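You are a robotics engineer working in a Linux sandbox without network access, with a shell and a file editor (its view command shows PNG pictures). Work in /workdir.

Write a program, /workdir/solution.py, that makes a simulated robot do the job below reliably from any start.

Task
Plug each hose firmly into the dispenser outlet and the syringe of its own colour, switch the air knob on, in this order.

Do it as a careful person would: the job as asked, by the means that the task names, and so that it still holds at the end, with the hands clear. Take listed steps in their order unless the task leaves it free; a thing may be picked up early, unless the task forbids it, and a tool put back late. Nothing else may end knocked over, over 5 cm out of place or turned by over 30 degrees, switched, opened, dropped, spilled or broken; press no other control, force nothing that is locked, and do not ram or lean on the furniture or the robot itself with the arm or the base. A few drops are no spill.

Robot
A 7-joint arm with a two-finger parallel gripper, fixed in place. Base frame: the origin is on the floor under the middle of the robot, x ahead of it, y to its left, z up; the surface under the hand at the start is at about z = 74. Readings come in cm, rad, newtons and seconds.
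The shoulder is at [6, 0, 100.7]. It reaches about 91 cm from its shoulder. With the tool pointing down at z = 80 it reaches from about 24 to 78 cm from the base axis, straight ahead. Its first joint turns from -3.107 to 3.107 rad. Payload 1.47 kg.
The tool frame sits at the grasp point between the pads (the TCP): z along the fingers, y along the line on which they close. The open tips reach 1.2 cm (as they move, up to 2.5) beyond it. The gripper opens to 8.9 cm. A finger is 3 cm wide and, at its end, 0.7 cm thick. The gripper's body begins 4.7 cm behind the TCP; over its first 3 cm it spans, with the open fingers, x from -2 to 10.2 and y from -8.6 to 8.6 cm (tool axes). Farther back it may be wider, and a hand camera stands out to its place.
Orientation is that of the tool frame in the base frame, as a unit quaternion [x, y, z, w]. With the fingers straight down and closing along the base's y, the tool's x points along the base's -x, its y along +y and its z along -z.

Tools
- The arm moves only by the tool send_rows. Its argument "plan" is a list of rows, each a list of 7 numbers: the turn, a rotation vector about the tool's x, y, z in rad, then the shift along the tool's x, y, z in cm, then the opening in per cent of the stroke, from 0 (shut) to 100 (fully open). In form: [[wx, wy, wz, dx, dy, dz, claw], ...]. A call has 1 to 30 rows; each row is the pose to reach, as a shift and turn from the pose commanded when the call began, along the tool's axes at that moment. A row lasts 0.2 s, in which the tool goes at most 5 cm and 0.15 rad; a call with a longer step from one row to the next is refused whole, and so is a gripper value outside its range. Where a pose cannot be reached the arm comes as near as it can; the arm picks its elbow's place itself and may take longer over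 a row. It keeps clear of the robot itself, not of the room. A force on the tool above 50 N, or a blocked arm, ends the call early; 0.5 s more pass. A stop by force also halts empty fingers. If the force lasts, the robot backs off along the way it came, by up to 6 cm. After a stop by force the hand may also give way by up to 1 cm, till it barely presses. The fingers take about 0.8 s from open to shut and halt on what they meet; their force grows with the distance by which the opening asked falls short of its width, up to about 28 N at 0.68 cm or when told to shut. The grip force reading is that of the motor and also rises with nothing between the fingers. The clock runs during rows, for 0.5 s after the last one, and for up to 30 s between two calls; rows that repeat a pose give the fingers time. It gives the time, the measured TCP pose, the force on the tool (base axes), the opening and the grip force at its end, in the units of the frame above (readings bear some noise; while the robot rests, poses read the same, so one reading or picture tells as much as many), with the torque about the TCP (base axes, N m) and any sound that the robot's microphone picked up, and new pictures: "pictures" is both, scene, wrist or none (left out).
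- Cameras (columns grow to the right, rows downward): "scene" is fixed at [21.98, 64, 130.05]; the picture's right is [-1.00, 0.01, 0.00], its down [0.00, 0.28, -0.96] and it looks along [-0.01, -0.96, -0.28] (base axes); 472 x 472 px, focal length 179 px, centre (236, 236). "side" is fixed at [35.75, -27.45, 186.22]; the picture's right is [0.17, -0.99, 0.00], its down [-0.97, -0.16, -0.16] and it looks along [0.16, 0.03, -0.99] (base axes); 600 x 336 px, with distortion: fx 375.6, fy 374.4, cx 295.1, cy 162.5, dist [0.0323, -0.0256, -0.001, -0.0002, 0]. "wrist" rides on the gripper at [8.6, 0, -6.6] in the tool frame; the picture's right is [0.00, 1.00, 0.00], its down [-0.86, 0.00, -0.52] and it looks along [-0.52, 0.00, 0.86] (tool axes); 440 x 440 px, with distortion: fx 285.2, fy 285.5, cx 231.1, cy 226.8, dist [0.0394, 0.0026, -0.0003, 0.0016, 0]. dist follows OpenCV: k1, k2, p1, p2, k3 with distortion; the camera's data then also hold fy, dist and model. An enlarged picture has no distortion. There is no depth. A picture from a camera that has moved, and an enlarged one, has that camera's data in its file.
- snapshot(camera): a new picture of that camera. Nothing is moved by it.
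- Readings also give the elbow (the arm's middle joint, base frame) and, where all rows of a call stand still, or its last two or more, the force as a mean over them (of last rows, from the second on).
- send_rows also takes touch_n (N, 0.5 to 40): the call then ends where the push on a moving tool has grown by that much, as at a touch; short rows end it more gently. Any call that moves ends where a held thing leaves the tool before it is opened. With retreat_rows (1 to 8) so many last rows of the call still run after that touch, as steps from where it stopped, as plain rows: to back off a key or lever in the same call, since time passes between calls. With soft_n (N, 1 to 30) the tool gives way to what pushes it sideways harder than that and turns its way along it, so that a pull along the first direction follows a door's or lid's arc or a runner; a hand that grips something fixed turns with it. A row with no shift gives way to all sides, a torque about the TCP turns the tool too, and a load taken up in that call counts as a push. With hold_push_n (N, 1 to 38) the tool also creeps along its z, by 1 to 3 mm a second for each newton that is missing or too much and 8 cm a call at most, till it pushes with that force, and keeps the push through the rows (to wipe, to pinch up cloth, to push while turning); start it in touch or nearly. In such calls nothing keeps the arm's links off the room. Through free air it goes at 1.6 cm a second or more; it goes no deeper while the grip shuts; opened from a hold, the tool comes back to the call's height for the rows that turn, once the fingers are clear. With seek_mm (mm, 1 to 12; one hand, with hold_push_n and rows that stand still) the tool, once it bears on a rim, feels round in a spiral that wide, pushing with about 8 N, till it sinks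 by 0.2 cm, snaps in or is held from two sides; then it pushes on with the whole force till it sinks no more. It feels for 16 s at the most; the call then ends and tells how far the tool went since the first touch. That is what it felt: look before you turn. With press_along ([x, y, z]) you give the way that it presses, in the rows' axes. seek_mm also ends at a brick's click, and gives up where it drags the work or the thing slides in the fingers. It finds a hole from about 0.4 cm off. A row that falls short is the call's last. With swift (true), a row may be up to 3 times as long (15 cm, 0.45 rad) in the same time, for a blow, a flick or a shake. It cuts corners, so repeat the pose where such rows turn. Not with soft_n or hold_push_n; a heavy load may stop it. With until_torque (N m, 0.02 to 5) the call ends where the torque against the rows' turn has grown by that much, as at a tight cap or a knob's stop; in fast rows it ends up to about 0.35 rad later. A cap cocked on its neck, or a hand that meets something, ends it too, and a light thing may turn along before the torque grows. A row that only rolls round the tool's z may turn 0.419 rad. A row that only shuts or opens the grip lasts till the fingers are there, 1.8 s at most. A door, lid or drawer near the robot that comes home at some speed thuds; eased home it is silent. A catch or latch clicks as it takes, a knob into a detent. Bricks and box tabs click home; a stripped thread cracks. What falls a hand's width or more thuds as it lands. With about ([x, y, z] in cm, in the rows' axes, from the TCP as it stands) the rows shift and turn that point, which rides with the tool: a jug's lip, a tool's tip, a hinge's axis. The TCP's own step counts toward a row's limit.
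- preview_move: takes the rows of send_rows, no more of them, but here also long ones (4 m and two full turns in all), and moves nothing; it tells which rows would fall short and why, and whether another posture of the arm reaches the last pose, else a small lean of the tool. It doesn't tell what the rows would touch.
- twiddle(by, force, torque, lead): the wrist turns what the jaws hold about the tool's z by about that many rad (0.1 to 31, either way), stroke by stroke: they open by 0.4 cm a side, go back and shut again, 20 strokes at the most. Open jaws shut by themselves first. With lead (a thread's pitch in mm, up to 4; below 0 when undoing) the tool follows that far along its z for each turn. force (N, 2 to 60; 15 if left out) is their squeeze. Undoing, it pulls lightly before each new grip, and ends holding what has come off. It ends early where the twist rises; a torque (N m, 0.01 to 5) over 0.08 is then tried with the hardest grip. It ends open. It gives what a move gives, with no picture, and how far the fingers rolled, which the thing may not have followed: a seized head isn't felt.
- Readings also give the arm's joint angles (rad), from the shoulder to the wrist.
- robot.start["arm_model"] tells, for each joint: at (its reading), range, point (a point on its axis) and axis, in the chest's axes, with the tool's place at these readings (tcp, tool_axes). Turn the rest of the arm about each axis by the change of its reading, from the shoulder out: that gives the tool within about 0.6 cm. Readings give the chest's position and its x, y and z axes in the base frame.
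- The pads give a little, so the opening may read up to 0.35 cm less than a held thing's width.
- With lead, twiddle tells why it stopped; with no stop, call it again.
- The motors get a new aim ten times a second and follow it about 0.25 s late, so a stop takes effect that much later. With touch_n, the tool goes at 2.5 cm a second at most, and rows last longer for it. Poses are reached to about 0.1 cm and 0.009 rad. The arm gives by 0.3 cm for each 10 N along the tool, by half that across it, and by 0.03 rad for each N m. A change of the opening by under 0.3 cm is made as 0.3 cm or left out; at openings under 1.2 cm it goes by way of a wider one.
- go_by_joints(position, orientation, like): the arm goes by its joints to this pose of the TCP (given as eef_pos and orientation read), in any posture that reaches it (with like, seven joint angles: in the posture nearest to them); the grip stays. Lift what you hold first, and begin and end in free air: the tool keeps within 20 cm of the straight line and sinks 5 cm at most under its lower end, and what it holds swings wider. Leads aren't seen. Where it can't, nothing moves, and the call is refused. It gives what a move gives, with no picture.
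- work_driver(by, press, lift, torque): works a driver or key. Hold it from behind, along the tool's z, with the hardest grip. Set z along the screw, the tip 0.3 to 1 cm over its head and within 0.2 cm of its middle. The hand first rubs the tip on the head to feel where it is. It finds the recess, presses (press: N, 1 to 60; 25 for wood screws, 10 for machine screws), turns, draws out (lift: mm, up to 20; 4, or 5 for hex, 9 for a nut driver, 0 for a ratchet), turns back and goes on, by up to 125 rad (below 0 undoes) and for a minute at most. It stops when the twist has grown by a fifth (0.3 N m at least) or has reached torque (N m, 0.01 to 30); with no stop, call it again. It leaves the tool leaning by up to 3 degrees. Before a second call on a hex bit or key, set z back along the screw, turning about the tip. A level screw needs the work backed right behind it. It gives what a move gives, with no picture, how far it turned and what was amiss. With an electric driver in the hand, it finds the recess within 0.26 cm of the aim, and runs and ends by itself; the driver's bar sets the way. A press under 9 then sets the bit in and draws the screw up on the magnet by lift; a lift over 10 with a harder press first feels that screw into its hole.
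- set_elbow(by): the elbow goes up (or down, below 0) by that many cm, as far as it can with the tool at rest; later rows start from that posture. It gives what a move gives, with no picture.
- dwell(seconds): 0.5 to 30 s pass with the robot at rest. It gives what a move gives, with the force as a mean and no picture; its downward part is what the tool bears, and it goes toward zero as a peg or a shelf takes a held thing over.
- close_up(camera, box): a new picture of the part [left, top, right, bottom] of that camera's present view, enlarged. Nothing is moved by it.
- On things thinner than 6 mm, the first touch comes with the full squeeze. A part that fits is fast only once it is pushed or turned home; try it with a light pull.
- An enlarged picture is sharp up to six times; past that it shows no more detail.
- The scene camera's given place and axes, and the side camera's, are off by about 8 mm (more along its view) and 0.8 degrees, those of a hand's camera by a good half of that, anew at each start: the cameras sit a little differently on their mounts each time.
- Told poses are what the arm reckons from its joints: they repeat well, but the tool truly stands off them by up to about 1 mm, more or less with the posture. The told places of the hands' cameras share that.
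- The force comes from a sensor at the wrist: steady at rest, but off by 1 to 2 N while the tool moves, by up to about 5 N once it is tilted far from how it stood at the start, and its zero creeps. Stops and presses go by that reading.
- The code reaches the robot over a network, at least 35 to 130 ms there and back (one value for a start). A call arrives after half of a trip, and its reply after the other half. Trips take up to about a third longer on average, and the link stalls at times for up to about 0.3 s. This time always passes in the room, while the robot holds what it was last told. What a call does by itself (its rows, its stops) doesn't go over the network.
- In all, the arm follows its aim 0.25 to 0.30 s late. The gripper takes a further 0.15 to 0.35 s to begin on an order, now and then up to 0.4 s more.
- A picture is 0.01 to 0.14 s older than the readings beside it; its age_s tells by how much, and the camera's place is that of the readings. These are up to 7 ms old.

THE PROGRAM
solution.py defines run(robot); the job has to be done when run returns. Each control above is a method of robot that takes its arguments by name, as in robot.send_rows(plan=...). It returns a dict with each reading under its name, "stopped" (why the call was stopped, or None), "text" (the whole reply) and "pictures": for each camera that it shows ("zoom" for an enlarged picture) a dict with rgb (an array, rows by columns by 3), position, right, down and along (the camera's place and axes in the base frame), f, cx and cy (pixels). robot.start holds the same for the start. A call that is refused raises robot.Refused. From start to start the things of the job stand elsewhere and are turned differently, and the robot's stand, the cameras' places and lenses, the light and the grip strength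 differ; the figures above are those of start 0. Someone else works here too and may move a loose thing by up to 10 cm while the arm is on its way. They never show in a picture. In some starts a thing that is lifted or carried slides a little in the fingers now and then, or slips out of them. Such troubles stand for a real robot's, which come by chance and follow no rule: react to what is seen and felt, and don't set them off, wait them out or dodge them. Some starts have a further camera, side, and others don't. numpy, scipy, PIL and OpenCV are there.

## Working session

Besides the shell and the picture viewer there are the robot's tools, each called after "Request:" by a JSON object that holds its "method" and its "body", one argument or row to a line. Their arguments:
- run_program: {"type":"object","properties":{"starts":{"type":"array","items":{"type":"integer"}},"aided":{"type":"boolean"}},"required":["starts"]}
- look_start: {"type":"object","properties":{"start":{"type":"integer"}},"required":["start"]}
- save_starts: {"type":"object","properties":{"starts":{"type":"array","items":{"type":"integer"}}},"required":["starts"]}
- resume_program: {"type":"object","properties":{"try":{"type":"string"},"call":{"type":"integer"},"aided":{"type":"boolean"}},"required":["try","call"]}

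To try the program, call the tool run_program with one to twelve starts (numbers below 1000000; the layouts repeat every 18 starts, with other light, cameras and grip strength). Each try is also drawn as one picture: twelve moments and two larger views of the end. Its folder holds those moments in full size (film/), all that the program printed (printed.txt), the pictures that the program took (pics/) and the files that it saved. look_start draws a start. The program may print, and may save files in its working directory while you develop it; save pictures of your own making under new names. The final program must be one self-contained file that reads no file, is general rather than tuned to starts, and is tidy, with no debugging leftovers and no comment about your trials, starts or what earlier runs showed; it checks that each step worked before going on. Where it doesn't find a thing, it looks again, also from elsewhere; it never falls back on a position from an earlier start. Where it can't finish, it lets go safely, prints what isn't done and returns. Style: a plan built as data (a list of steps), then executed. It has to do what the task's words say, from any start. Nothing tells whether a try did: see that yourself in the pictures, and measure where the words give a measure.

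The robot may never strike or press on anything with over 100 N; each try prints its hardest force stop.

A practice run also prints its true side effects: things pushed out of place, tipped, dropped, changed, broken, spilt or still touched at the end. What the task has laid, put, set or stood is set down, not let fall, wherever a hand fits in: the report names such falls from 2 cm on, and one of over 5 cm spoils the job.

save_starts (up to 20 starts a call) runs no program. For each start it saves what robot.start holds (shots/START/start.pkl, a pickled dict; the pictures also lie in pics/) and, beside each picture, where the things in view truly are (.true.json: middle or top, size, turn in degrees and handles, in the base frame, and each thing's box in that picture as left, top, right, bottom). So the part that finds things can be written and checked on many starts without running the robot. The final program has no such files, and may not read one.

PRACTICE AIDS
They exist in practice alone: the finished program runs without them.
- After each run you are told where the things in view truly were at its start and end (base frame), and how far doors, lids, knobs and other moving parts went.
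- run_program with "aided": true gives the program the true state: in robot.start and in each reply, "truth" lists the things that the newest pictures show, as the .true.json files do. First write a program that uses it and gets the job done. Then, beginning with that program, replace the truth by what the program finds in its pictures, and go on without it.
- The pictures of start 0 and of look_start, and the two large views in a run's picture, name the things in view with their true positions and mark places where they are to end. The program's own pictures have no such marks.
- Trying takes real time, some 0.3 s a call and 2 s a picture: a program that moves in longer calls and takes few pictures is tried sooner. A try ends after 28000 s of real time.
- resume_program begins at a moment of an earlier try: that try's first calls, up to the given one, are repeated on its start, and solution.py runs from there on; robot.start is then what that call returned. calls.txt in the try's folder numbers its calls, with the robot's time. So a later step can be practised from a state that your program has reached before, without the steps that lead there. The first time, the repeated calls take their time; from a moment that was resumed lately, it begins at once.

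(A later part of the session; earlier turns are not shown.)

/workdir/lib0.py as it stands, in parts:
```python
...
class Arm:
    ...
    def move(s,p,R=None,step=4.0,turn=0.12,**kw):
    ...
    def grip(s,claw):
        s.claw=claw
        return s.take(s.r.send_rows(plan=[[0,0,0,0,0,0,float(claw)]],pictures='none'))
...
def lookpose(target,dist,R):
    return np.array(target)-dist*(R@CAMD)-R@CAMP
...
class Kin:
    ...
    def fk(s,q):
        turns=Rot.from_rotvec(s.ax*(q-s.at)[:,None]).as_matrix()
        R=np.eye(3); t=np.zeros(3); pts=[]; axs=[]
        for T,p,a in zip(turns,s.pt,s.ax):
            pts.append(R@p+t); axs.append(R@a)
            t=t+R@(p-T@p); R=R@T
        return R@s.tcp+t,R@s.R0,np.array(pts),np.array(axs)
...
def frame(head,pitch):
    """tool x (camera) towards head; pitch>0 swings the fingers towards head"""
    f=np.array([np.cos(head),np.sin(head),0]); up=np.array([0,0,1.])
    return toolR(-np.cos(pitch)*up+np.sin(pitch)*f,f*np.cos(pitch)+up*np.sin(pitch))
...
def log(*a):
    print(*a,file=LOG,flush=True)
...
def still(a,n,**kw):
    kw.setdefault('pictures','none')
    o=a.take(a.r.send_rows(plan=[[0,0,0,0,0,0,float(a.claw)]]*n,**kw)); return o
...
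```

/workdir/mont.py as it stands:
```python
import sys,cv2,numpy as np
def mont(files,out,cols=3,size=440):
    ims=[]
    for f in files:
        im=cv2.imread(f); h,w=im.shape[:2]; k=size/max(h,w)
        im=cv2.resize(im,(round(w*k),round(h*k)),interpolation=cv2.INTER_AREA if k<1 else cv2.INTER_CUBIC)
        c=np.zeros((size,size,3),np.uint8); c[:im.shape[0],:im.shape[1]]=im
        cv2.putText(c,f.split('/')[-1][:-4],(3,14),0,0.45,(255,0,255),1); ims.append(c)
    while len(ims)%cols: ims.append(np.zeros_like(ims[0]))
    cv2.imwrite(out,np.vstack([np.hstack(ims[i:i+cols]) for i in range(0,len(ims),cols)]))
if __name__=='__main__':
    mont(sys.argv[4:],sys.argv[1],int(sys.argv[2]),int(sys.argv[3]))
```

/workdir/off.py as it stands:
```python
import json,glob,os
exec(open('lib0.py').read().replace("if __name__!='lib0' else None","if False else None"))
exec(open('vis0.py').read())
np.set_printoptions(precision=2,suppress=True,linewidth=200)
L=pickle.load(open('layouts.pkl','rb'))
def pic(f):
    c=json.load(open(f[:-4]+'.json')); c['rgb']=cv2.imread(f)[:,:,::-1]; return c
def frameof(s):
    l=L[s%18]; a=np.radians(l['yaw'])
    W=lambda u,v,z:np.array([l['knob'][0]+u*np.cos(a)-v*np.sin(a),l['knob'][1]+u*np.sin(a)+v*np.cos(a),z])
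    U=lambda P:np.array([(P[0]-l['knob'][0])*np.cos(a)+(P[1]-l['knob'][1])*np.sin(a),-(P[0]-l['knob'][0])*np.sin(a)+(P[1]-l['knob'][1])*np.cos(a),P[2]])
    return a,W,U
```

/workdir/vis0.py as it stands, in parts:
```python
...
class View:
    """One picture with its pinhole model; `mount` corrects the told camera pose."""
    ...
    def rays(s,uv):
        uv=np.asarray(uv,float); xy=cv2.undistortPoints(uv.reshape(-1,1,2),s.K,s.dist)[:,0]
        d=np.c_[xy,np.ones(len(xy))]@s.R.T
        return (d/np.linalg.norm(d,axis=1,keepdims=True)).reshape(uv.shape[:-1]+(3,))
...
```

```bash
cd /workdir; cat runs/008_start0/log.txt | cut -c1-200;  python3 mont.py v/a.png 5 350 $(ls runs/008_start0/pics/*.png | grep -v -e 000_ -e side)
```

```text
want [ 0.08 -0.18 -0.03  2.42  0.26  0.9  -1.65] 0.0
[0.052, -0.176, -0.007, 2.423, 0.269, 0.895, -1.658] None [-0.01  0.05 -0.02]
down [45.36904412  5.61353971 76.87723654] t: 9.6 | p: [45.35, 5.52, 76.91] | q: [0.715, 0.691, 0.075, -0.074] | F: [-0.2, 0.0, -0.3] | T: [0.02, -0.05, 0.0] | w: 3.56 | g: 0.1
grip t: 11.1 | p: [45.36, 5.53, 76.91] | q: [0.715, 0.691, 0.075, -0.074] | F: [-0.5, -0.2, 0.0] | mean force: [-0.55, -0.14, -0.19] | T: [0.05, -0.1, -0.01] | w: 1.67 | g: 27.6
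in hand [0.50050141 0.00612312 2.31464054]
pre [ 0.03 -0.04  0.06] [-0.38  0.04 -0.37]
2 [-2.6 -0.6 -0.4] [ 0.08 -0.04 -0.01] [ 0.1 -0.2 -0.2] [-0.02, -0.06, -0.01] 1.73 []
4 [-2.6 -0.1 -1.1] [ 0.09 -0.04 -0.01] [0.2 0.1 0.3] [0.01, -0.01, 0.01] 1.73 []
6 [-3.8 -0.  -0.8] [ 0.13 -0.04 -0.01] [-0.3  0.2  0.3] [-0.01, 0.02, 0.0] 1.73 []
9 [-4.7 -0.8 -2.8] [ 0.15 -0.04 -0.02] [ 0.2  0.1 -0.1] [-0.04, 0.12, -0.03] 1.73 []
12 [-7.2 -0.9 -2.6] [ 0.2  -0.06 -0.02] [ 0.1 -0.2 -0.1] [-0.05, 0.14, -0.02] 1.73 []
15 [-8.8 -0.8 -4.4] [ 0.29 -0.02 -0.  ] [ 0.   0.2 -0.1] [-0.03, 0.25, -0.02] 1.67 []
18 [-10.7  -1.7  -5.8] [ 0.29 -0.01  0.01] [ 0.  -0.2 -0.1] [-0.06, 0.36, -0.05] 1.67 []
21 [-13.   -1.3  -5.2] [ 0.4  -0.02  0.02] [-0.1 -0.1  0.2] [-0.02, 0.4, -0.03] 1.67 []
24 [-17.2  -1.   -5.6] [ 0.47 -0.02  0.02] [0.  0.2 0. ] [-0.02, 0.51, -0.02] 1.67 []
27 [-19.1  -1.7  -5.6] [ 0.49 -0.    0.06] [-0.   0.   0.1] [-0.06, 0.53, -0.05] 1.67 []
30 [-23.3  -1.2  -4.3] [ 0.55 -0.01  0.11] [ 0.4 -0.2 -0.5] [-0.01, 0.6, -0.03] 1.67 []
10 [-14.4   0.5   0.9] [ 0.56 -0.02  0.11] [-0.1  0.7  0.2] [0.02, 0.2, 0.04] 1.67 []
0 [-5.9  0.8  3.7] [ 0.56 -0.02  0.1 ] [-0.3  0.4 -0.3] [0.04, -0.03, 0.04] 1.67 []
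want [-0.64 -0.04  0.01  2.11 -0.55  0.84  1.27] 0.0001
[-0.3, -0.04, -0.319, 2.107, -0.565, 0.85, 1.285] None [-0.03  0.05  0.02]
{'name': 'yellow hose plug', 'centre': [43.6, -41.8, 74.7], 'size': [1.7, 1.5, 4.5], 'yaw': -167.0, 'tilt': 90, 'foot_top_z': [73.6, 75.8]}
want [-0.75  0.1  -0.03  2.28 -1.43  0.39  1.84] 0.0
[-0.635, 0.099, -0.148, 2.285, -1.424, 0.38, 1.84] None [-0.01 -0.02  0.01]
down [ 43.2336836  -40.21330936  76.94842712] t: 60.5 | p: [43.22, -40.14, 76.89] | q: [0.724, -0.576, 0.299, 0.236] | F: [-0.5, 0.0, -0.1] | T: [-0.02, 0.0, 0.02] | w: 3.56 | g: 0.1
grip t: 61.8 | p: [43.21, -40.14, 76.89] | q: [0.724, -0.576, 0.299, 0.236] | F: [-0.7, 0.0, 0.4] | mean force: [-0.4, 0.06, 0.15] | T: [-0.01, 0.0, 0.02] | w: 1.67 | g: 28.0
in hand [-0.30746048 -0.00658558  2.71895654]
clock: 71.7
eef_pos: [60.05, -45.11, 94.46]
orientation: [-0.351, 0.853, 0.149, 0.355]
wrist_force: [0.1, -0.4, -0.4]
ft_torque: [0.02, -0.03, 0.09]
gripper_width: 1.67
grasp_force: 28.0
joint angles: [-1.054, 1.127, 0.374, 0.583, 0.449, 1.546, 1.454]
elbow: [21.8, -23.89, 108.79]
joints allow a turn about the tool's z of: [1.571, -4.712]
chest position: [0.0, 0.0, 100.7]
chest axes: [[1.0, 0.0, 0.0], [0.0, 1.0, 0.0], [0.0, 0.0, 1.0]]
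pre [-2.73  1.24 -0.05] [-0.25 -0.37 -0.39]
2 [-0.1  0.   0.2] [-2.77  1.26 -0.27] [-0.2 -0.1  0.1] [0.0, -0.08, 0.05] 1.67 []
4 [-0.1  0.   0.3] [-2.82  1.31 -0.58] [-0.2 -0.6  0. ] [-0.03, -0.04, 0.05] 1.67 []
6 [0.1 0.2 0. ] [-2.98  1.34 -0.99] [-0.2 -0.6  0. ] [0.01, -0.08, 0.05] 1.67 []
9 [-0.2 -0.1 -0. ] [-3.1   1.5  -1.65] [-0.2 -0.6  0. ] [0.02, -0.08, 0.06] 1.67 []
12 [-0.1  0.   0. ] [-3.26  1.7  -2.1 ] [-0.3 -0.7 -0.4] [0.03, -0.08, 0.06] 1.67 []
15 [-0.2 -0.  -0. ] [-3.11  1.82 -2.21] [-0.1 -0.3 -0.7] [0.01, -0.07, 0.06] 1.67 []
clock: 84.0
eef_pos: [60.46, -44.8, 90.2]
orientation: [-0.358, 0.852, 0.15, 0.351]
wrist_force: [-0.4, -0.4, -0.4]
ft_torque: [0.01, -0.07, 0.06]
gripper_width: 1.67
grasp_force: 28.0
joint angles: [-1.066, 1.138, 0.396, 0.688, 0.424, 1.454, 1.398]
elbow: [21.6, -24.11, 108.59]
joints allow a turn about the tool's z of: [1.745, -4.712]
the wrist leant on something, up to 22 N
chest position: [-0.01, 0.02, 100.7]
chest axes: [[1.0, 0.0, 0.0001], [0.0, 1.0, -0.0002], [-0.0001, 0.0002, 1.0]]
stops so far: 1
stopped in row 2: the arm was blocked (hand on something outside); the commanded pose is now the measured one
```

View /workdir/v/a.png

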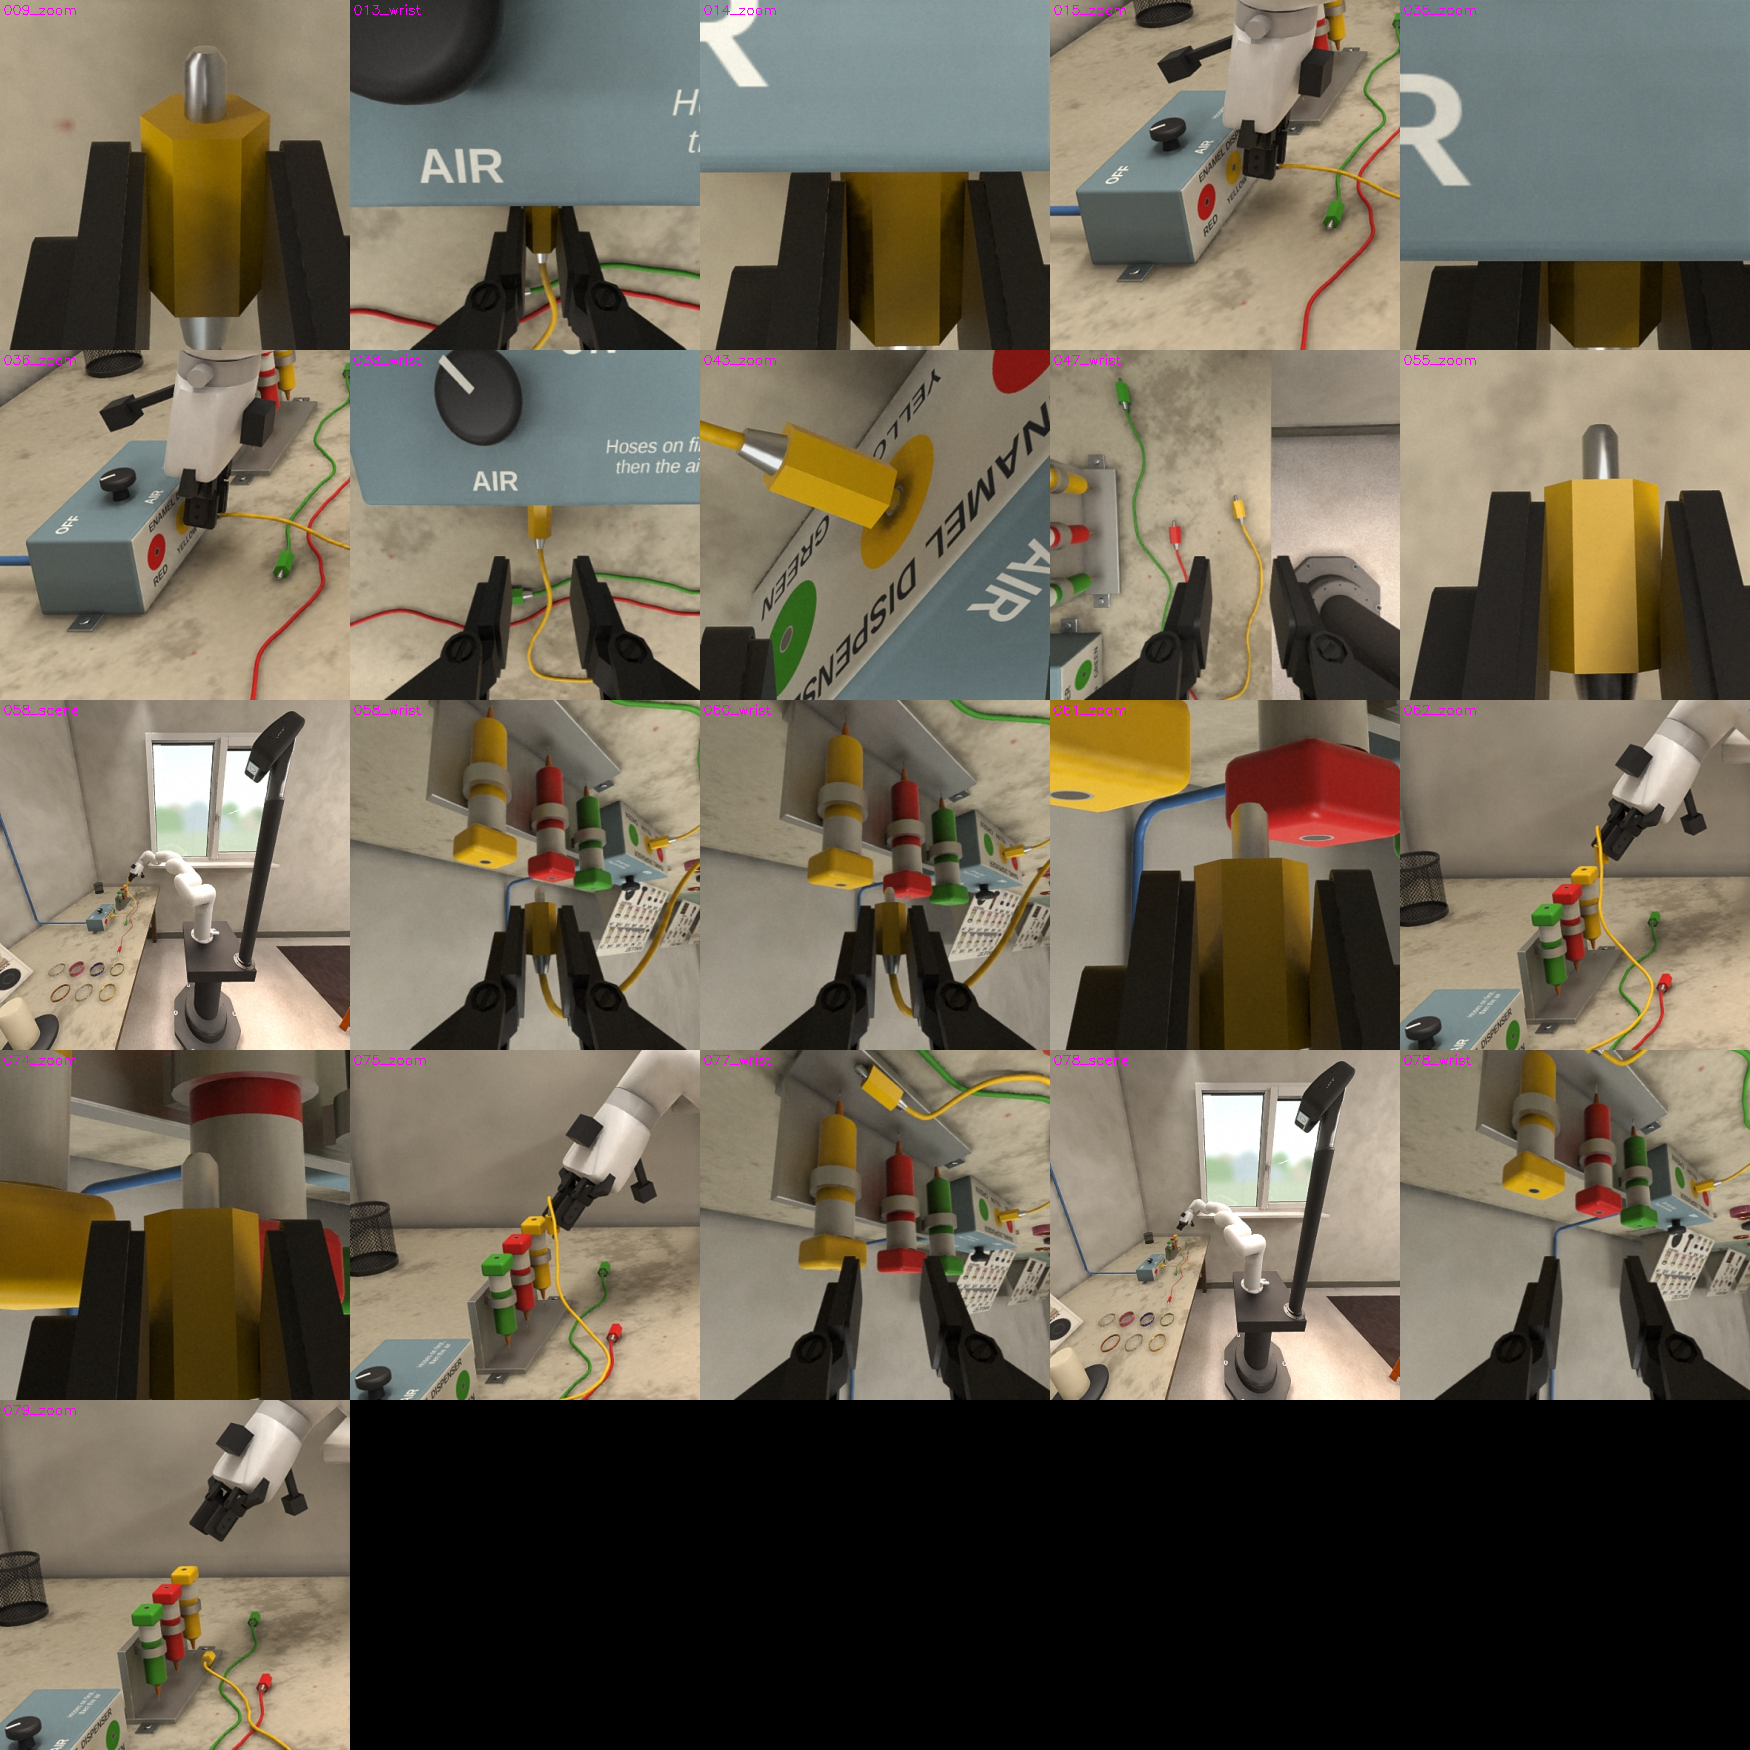

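```bash
cd /workdir; cat > t8.py <<'E'
exec(open('off.py').read())
def tri(rs):
    A=sum(np.eye(3)-np.outer(d,d) for o,d in rs); b=sum((np.eye(3)-np.outer(d,d))@o for o,d in rs)
    p=np.linalg.solve(A,b); return p.round(1),np.array([np.linalg.norm(np.cross(p-o,d)) for o,d in rs])
def ray(s,cam,u,v):
    V=View(pic(f'shots/{s}/pics/000_{cam}.png')); a,W,U=frameof(s); return U(V.pos),U(V.pos+V.rays([u,v]))-U(V.pos)
print('sill corner',tri([ray(0,'side',437,195),ray(5,'scene',273,214),ray(6,'scene',273,219),ray(4,'scene',321,281),ray(2,'scene',196,163),ray(1,'scene',47,119),ray(7,'side',436,47)]))
print('table back right',tri([ray(0,'side',490,18),ray(4,'side',590,214),ray(13,'side',530,168)]))
def onz(s,cam,u,v,z):
    o,d=ray(s,cam,u,v); return (o+d*(z-o[2])/d[2]).round(1)
print('sill near edge',onz(0,'side',428,330,103),onz(0,'side',535,210,103),'front right',onz(2,'wrist',110,275,74),onz(6,'wrist',135,313,74), 'poster',onz(0,'side',168,52,74),onz(0,'side',22,22,74),'cup',onz(0,'side',436,42,74),'post',onz(0,'side',88,100,74))
for s in (0,7): print(pickle.load(open(f'shots/{s}/start.pkl','rb'))['pictures']['scene']['position'])
E
python3 t8.py; python3 mont.py v/a.png 2 700 shots/2/pics/000_scene.png shots/1/pics/000_scene.png
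```

```text
sill corner (array([-20.2, -48. , 104.6]), array([3.31, 4.09, 1.71, 3.85, 4.19, 9.7 , 2.05]))
table back right (array([ 47.4, -72.5,  62.7]), array([0.88, 0.28, 1.11]))
sill near edge [-50.8 -47.2 103. ] [-22.2 -67.5 103. ] front right [-30.5 -66.6  74. ] [-29.5 -67.7  74. ] poster [12.6 32.1 74. ] [14.7 80.  74. ] cup [ 29.9 -51.   74. ] post [-7.  52.9 74. ]
[ 21.98  64.   130.05]
[ 39.43  64.71 145.51]
```

View /workdir/v/a.png

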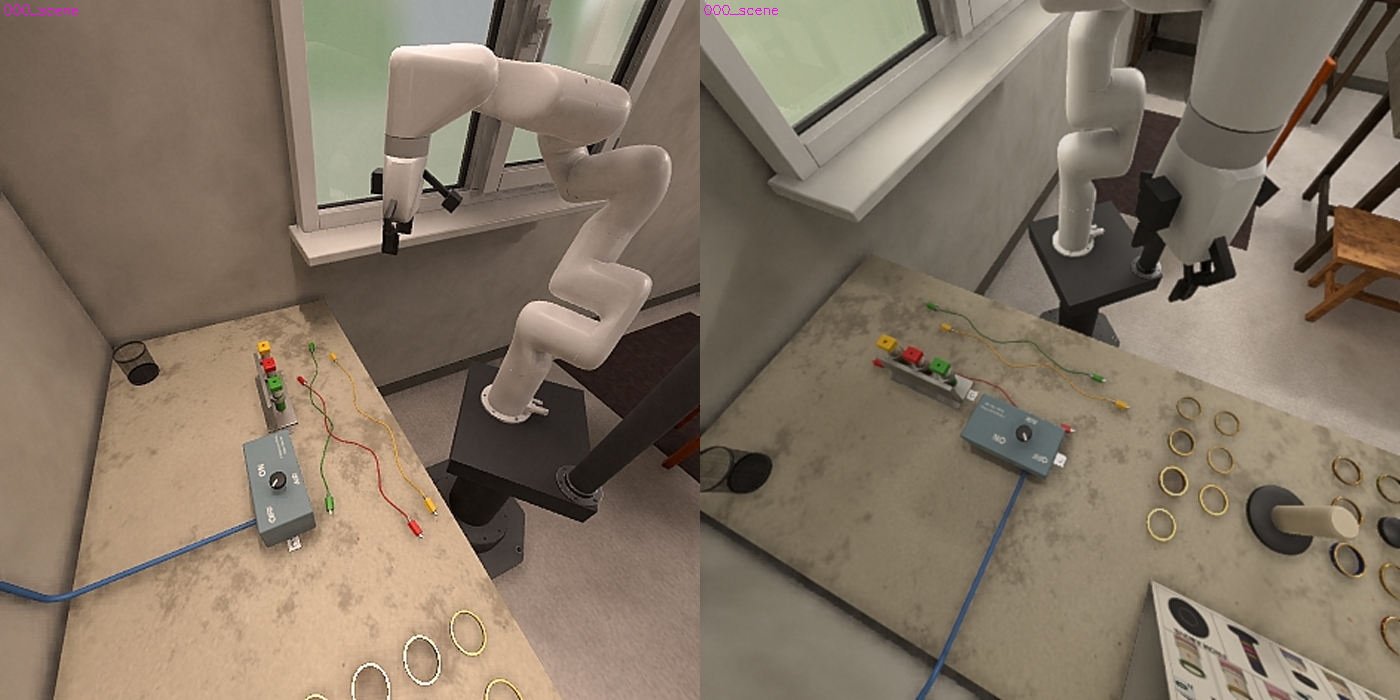

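```bash
cd /workdir; cat >> t8.py <<'E'
print('sill corner',tri([ray(0,'side',437,195),ray(5,'scene',273,214),ray(6,'scene',273,219),ray(4,'scene',321,281),ray(2,'scene',210,173),ray(1,'scene',106,142),ray(7,'side',436,47)]))
print('sill wall corner',tri([ray(0,'side',535,210),ray(2,'scene',196,154),ray(1,'scene',47,121)]))
print('sill under corner',tri([ray(2,'scene',211,179),ray(1,'scene',105,149),ray(5,'scene',273,222)]))
d=pickle.load(open('shots/0/start.pkl','rb')); K=Kin(d); a,W,U=frameof(0)
P,Q,pts,axs=K.fk(np.array([-1.066, 1.138, 0.396, 0.688, 0.424, 1.454, 1.398])); print([U(p) for p in pts[3:]],U(P))
E
python3 t8.py | tail -4
```

```text
sill corner (array([-22.3, -46.6, 102.8]), array([0.4 , 1.41, 1.  , 1.16, 1.52, 0.74, 1.13]))
sill wall corner (array([-21.8, -67.8, 103.2]), array([0.54, 0.52, 0.71]))
sill under corner (array([-22.3, -47.6,  99.6]), array([1.7 , 1.36, 1.89]))
[array([-47.97, -12.97, 108.59]), array([-25.91, -40.29, 108.54]), array([-25.91, -40.29, 108.54]), array([-16.44, -41.25, 100.71])] [ -9.09 -33.63  90.11]
```

```bash
cd /workdir; tail -8 runs/007_start0/calls.txt; head -3 runs/007_start0/calls.txt; cat lib0.py > solution.py; cat >> solution.py <<'E'
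def run(robot):
    a=Arm(robot); a.claw=0; r=np.radians; R2=frame(0,r(12)); a.p=np.array([63.8,-13.44,81.03]); a.R=R2
    b=np.array([62.7,-13.5,80.62]); rec=[]
    seq=[(0,0,0),(.5,0,0),(.5,0,.3),(.5,0,.6),(.5,0,.3),(.5,0,0),(.5,0,-.3),(.5,0,0),(.5,.3,0),(.5,.6,0),(.5,0,0),(.5,-.3,0),(.5,-.6,0),(.5,0,0),(1,0,.3),(1,0,.6),(1.5,0,.6),(1.5,0,.9),(1,0,.6),(.5,0,.3),(0,0,0)]
    for d in seq:
        a.move(b+d,R2); o=still(a,3); rec.append((a.p.copy(),a.R.copy(),{k:v for k,v in o.items() if k!='pictures'})); log(d,(a.mp-b).round(2),o['mean force'],o['ft_torque'],np.degrees(Rot.from_matrix(a.mR@R2.T).as_rotvec()).round(1))
    for w in ((0,.03,0),(0,-.03,0),(0,0,.03),(0,0,-.03),(0,0,0)):
        a.move(b+[.5,0,.2],Rot.from_rotvec(w).as_matrix()@R2); o=still(a,3); rec.append((a.p.copy(),a.R.copy(),{k:v for k,v in o.items() if k!='pictures'})); log(w,(a.mp-b).round(2),o['mean force'],o['ft_torque'],np.degrees(Rot.from_matrix(a.mR@R2.T).as_rotvec()).round(1))
    pickle.dump(rec,open('rec.pkl','wb'))
    a.move(b,R2); a.grip(35); a.move(a.p+[-2,0,16]); R=frame(r(120),-0.2); a.move(lookpose([65.0,-13.44,78.53],24,R),R)
    robot.close_up(camera='wrist',box=[180,180,280,280])
E
```

```text
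46 66.7 s send_rows
47 67.9 s send_rows
48 69.0 s send_rows
49 71.4 s send_rows
50 72.3 s send_rows
51 73.5 s send_rows
52 74.4 s send_rows
53 75.6 s send_rows
1 1.6 s send_rows
2 6.4 s go_by_joints
3 7.9 s send_rows
```

```bash
cd /workdir; ls; cat lib0.py; echo ------; cat vis0.py
```

```text
layouts.pkl
lib0.py
mont.py
off.py
pics
runs
shots
solution.py
start0
t1.py
t2.py
t3.py
t4.py
t5.py
t6.py
t7.py
t8.py
v
vis0.py
import numpy as np, cv2, pickle
from scipy.spatial.transform import Rotation as Rot
def unit(v):
    v=np.asarray(v,float); return v/np.linalg.norm(v)
class Arm:
    def __init__(s,robot):
        s.r=robot; s.take(robot.start); s.p=s.mp.copy(); s.R=s.mR.copy(); s.claw=100
    def take(s,o):
        s.o=o
        if 'eef_pos' in o:
            s.mp=np.array(o['eef_pos']); s.mR=Rot.from_quat(o['orientation']).as_matrix()
        return o
    def rows(s,p,R,step=4.0,turn=0.12,claw=None):
        d=s.R.T@(p-s.p); w=Rot.from_matrix(s.R.T@R).as_rotvec()
        n=max(1,int(np.ceil(max(np.linalg.norm(d)/step,np.linalg.norm(w)/turn))))
        return [[*(w*k/n),*(d*k/n),s.claw] for k in range(1,n+1)]
    def move(s,p,R=None,step=4.0,turn=0.12,**kw):
        p=np.array(p,float); R=s.R if R is None else R
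        while True:
            rows=s.rows(p,R,step,turn); last=len(rows)<=29
            rows=rows[:29]
            if last: rows=rows+[rows[-1]]
            kw.setdefault('pictures','none')
            o=s.take(s.r.send_rows(plan=[[float(x) for x in r] for r in rows],**kw))
            r=np.array(rows[-1]); s.p=s.p+s.R@r[3:6]; s.R=s.R@Rot.from_rotvec(r[:3]).as_matrix()
            if o['stopped']:
                print('STOPPED',o['text']); s.p=s.mp.copy(); s.R=s.mR.copy(); return o
            if last: return o
    def grip(s,claw):
        s.claw=claw
        return s.take(s.r.send_rows(plan=[[0,0,0,0,0,0,float(claw)]],pictures='none'))
def toolR(z,xhint):
    z=unit(z); y=unit(np.cross(z,xhint)); return np.column_stack([np.cross(y,z),y,z])
CAMP=np.array([8.6,0,-6.6]); CAMD=unit([-0.52,0,0.86])
def lookpose(target,dist,R):
    return np.array(target)-dist*(R@CAMD)-R@CAMP
def pitchR(head,tilt):
    f=np.array([np.cos(head),np.sin(head),0]); dn=np.array([0,0,-1.])
    return toolR(np.cos(tilt)*dn+np.sin(tilt)*f,-f*np.cos(tilt)+dn*np.sin(tilt))
class Kin:
    def __init__(s,start):
        m=start['arm_model']; s.at=np.array(m['at']); s.lim=np.array(m['range'])
        C=np.array(start['chest axes']).T; c=np.array(start['chest position'])
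        s.pt=np.array(m['point'])@C.T+c; s.ax=np.array([unit(a) for a in m['axis']])@C.T
        s.tcp=C@np.array(m['tcp'])+c; s.R0=Rot.from_matrix(C@np.array(m['tool_axes']).T).as_matrix()
    def fk(s,q):
        turns=Rot.from_rotvec(s.ax*(q-s.at)[:,None]).as_matrix()
        R=np.eye(3); t=np.zeros(3); pts=[]; axs=[]
        for T,p,a in zip(turns,s.pt,s.ax):
            pts.append(R@p+t); axs.append(R@a)
            t=t+R@(p-T@p); R=R@T
        return R@s.tcp+t,R@s.R0,np.array(pts),np.array(axs)
    def ik(s,p,R,q0,pref=None,n=80):
        q=np.array(q0,float); lo,hi=s.lim[:,0]+0.03,s.lim[:,1]-0.03
        for i in range(n):
            P,Q,pts,axs=s.fk(q)
            e=np.r_[(p-P)/30,Rot.from_matrix(R@Q.T).as_rotvec()]
            J=np.vstack([np.cross(axs,P-pts).T/30,axs.T])
            Ji=J.T@np.linalg.inv(J@J.T+1e-3*np.eye(6))
            dq=Ji@e
            if i<n-15:
                g=-0.2*q*np.array([0,0,1,0,0.3,0,0.05])
                dq+=(np.eye(7)-Ji@J)@g
            elif np.linalg.norm(e)<1e-4: break
            q=np.clip(q+dq*min(1,0.3/(np.abs(dq).max()+1e-9)),lo,hi)
        return q,np.linalg.norm(e)
    def natural(s,p,R):
        az=np.arctan2(p[1],p[0]-6); psi=np.arctan2(R[1,1],R[0,1])+np.pi/2
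        j7=(az-psi+np.pi)%(2*np.pi)-np.pi
        return s.ik(p,R,[az,-0.2,0,1.2,0,1.3,np.clip(j7,-2.9,2.9)])
def frame(head,pitch):
    """tool x (camera) towards head; pitch>0 swings the fingers towards head"""
    f=np.array([np.cos(head),np.sin(head),0]); up=np.array([0,0,1.])
    return toolR(-np.cos(pitch)*up+np.sin(pitch)*f,f*np.cos(pitch)+up*np.sin(pitch))
LOG=open('log.txt','a') if __name__!='lib0' else None
def log(*a):
    print(*a,file=LOG,flush=True)
def proj(c,P):
    d=np.array(P)-c['position']; z=d@c['along']
    return c['cx']+c['f']*(d@c['right'])/z, c['cy']+c['f']*(d@c['down'])/z
def truthframe(robot):
    tr=robot.start['truth']
    k=np.array([t for t in tr if t['name']=='air knob'][0]['centre'])
    yw=[t['yaw'] for t in tr if t['name']=='yellow hose plug'][0]
    al=np.radians(45*round(yw/45))
    return al,lambda u,v,z:np.array([k[0]+u*np.cos(al)-v*np.sin(al),k[1]+u*np.sin(al)+v*np.cos(al),z])
def gbj(a,K,p,R):
    q,e=K.natural(p,R); log('want',q.round(2),round(e,4))
    try:
        o=a.take(a.r.go_by_joints(position=[float(x) for x in p],orientation=[float(x) for x in Rot.from_matrix(R).as_quat()],like=[float(x) for x in q]))
        log(o['joint angles'],o['stopped'],(a.mp-p).round(2)); a.p=a.mp.copy(); a.R=a.mR.copy(); return True
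    except a.r.Refused as ex: log('refused',ex)
def zoom(robot,c,pts,margin):
    uv=np.array([proj(c,p) for p in pts]); m=(uv.min(0)+uv.max(0))/2; h=max((uv.max(0)-uv.min(0)).max()/2+margin,37)
    h=min(h,219); m=np.clip(m,h,440-h)
    return robot.close_up(camera='wrist',box=[int(m[0]-h),int(m[1]-h),int(m[0]-h)+int(2*h),int(m[1]-h)+int(2*h)])['pictures']['zoom']
def brief(o):
    t=[l for l in o['text'].split('\n') if not l.startswith(('chest','elbow','joint'))]
    return ' | '.join(t).replace('gripper_width','w').replace('grasp_force','g').replace('wrist_force','F').replace('ft_torque','T').replace('eef_pos','p').replace('clock','t').replace('orientation','q')
def still(a,n,**kw):
    kw.setdefault('pictures','none')
    o=a.take(a.r.send_rows(plan=[[0,0,0,0,0,0,float(a.claw)]]*n,**kw)); return o
def settle(a,p,R,**kw):
    o=a.move(p,R,**kw)
    return o
def graspR(centre,head,tilt,front,low=74.1):
    R=frame(head,tilt); d=np.array([np.cos(head),np.sin(head),0])
    lowc=R@np.array([-1.5,0,2.5]); fc=R@np.array([1.5,0,2.5])
    p=np.array([centre[0],centre[1],0])+d*(front-fc@d); p[2]=low-lowc[2]
    return p,R
def ext(robot,P,h=37,cam='scene'):
    c=robot.start['pictures'][cam] if cam in robot.start['pictures'] else robot.snapshot(camera=cam)['pictures'][cam]
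    u,v=proj(c,P); robot.close_up(camera=cam,box=[int(u-h),int(v-h),int(u+h),int(v+h)])
STIFF=np.array([1030,1030,690,690,690,550,550.])
def push(a,K,tip,n,Rt,forces,zero):
    """tip: pin tip in tool frame"""
    p0=None
    for F in forces:
        o=a.o; q=np.array(o['joint angles']); P,Q,pts,axs=K.fk(q)
        J=np.vstack([np.cross(axs,P-pts).T/100,axs.T]); C=(J/STIFF)@J.T
        f=np.array(o.get('mean force',o['wrist_force']))-zero; df=-F*n-f; r=a.mR@tip
        d=-C@np.r_[df,np.cross(r/100,df)]
        dth=0.7*Rot.from_matrix(Rt@a.mR.T).as_rotvec()
        p=a.p+100*d[:3]-np.cross(dth,r); R=Rot.from_rotvec(d[3:]+dth).as_matrix()@a.R
        rows=a.rows(p,R); rows=rows+[rows[-1]]*2
        o=a.take(a.r.send_rows(plan=[[float(x) for x in r] for r in rows],pictures='none')); a.p,a.R=p,R
        yield F,np.array(o.get('mean force',o['wrist_force']))-zero,a.mp+a.mR@tip
        if o['stopped']: log(o['text']); a.p=a.mp.copy(); a.R=a.mR.copy(); return
def plugin(a,K,hole,n,R,ch,dp,maxF=30):
    tip=ch+2.25*dp
    pre=hole-0.4*n-R@tip
    a.move(pre-1.5*n,R,step=2,turn=0.08); a.move(pre,R,step=0.5,pictures='wrist'); a.r.close_up(camera='wrist',box=[170,200,290,320]); ext(a.r,hole)
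    a.move(a.p+pre-a.mp); zero=np.array(still(a,3)['mean force']); log('pre',(a.mp-pre).round(2),zero)
    a.move(a.p+0.5*n,step=0.3)
    for F,f,t in push(a,K,tip,n,R,[2,4,6]+list(range(9,maxF+1,3))+[10,0],zero):
        log(F,f.round(1),(t-hole).round(2),np.degrees(Rot.from_matrix(R@a.mR.T).as_rotvec()).round(1),a.o['ft_torque'],a.o['gripper_width'],[l for l in a.o['text'].split('\n') if 'click' in l or 'sound' in l or 'hear' in l])
    a.r.close_up(camera='wrist',box=[170,200,290,320]); ext(a.r,hole)
    a.grip(35); a.move(a.p-a.R[:,2]*6,step=1,pictures='wrist')
------
from scipy import ndimage
from scipy.optimize import least_squares
COLOURS=('red','yellow','green')
class View:
    """One picture with its pinhole model; `mount` corrects the told camera pose."""
    def __init__(s,pic,gain=None,mount=None):
        s.rgb=np.asarray(pic['rgb']); s.f=float(pic['f']); s.fy=float(pic.get('fy',s.f)); s.c=np.array([pic['cx'],pic['cy']],float)
        s.dist=np.array(pic['dist'],float) if pic.get('dist') is not None else np.zeros(5)
        s.K=np.array([[s.f,0,s.c[0]],[0,s.fy,s.c[1]],[0,0,1]])
        s.told_pos=np.array(pic['position'],float)
        s.told_R=Rot.from_matrix(np.column_stack([pic['right'],pic['down'],pic['along']])).as_matrix()
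        s.gain=np.ones(3) if gain is None else gain
        s.remount(np.zeros(6) if mount is None else mount)
    def remount(s,m):
        s.pos=s.told_pos+s.told_R@m[:3]; s.R=s.told_R@Rot.from_rotvec(m[3:]).as_matrix()
    def project(s,P):
        q=(np.asarray(P,float)-s.pos)@s.R; z=np.maximum(q[...,2],1e-3); x,y=q[...,0]/z,q[...,1]/z
        k1,k2,p1,p2,k3=s.dist; r2=np.minimum(x*x+y*y,3.0); g=1+r2*(k1+r2*(k2+r2*k3))
        return np.stack([s.f*(x*g+2*p1*x*y+p2*(r2+2*x*x)),s.fy*(y*g+p1*(r2+2*y*y)+2*p2*x*y)],-1)+s.c
    def rays(s,uv):
        uv=np.asarray(uv,float); xy=cv2.undistortPoints(uv.reshape(-1,1,2),s.K,s.dist)[:,0]
        d=np.c_[xy,np.ones(len(xy))]@s.R.T
        return (d/np.linalg.norm(d,axis=1,keepdims=True)).reshape(uv.shape[:-1]+(3,))
    def on_level(s,uv,z):
        d=s.rays(uv); return s.pos+d*((z-s.pos[2])/d[...,2:])
    def scale(s,P):
        return s.f/max((np.asarray(P)-s.pos)@s.R[:,2],1e-3)
    def strength(s,colour):
        im=cv2.GaussianBlur(s.rgb.astype(np.float32),(0,0),0.7)*s.gain.astype(np.float32)
        r,g,b=im[...,0],im[...,1],im[...,2]; top=im.max(2)+12
        if colour=='red': return (r-np.maximum(g,b)-1.0*np.abs(g-b))/top
        if colour=='green': return (g-np.maximum(r,b))/top
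        return (np.minimum(r,g)-b-np.maximum(0,0.6*r-g)*2-np.maximum(0,g-r)*3)/top
LEVEL={'red':0.25,'yellow':0.28,'green':0.15}
def holes(view,colour):
    st=view.strength(colour); m=st>LEVEL[colour]
    isl,n=ndimage.label(ndimage.binary_fill_holes(m)&~m); out=[]
    for i,sl in enumerate(ndimage.find_objects(isl),1):
        sl=tuple(slice(max(a.start-6,0),a.stop+6) for a in sl); core=isl[sl]==i
        if core.sum()<3: continue
        near=ndimage.binary_dilation(core,iterations=3); ring=ndimage.binary_dilation(near,iterations=2)&~near
        hi=np.median(st[sl][ring]); w=np.clip((0.75*hi-st[sl])/(0.5*hi),0,1)*near
        if w.sum()<2: continue
        cy,cx=ndimage.center_of_mass(w); out.append((np.array([cx+sl[1].start,cy+sl[0].start]),w.sum(),m[sl][ring].mean()))
    return out
```

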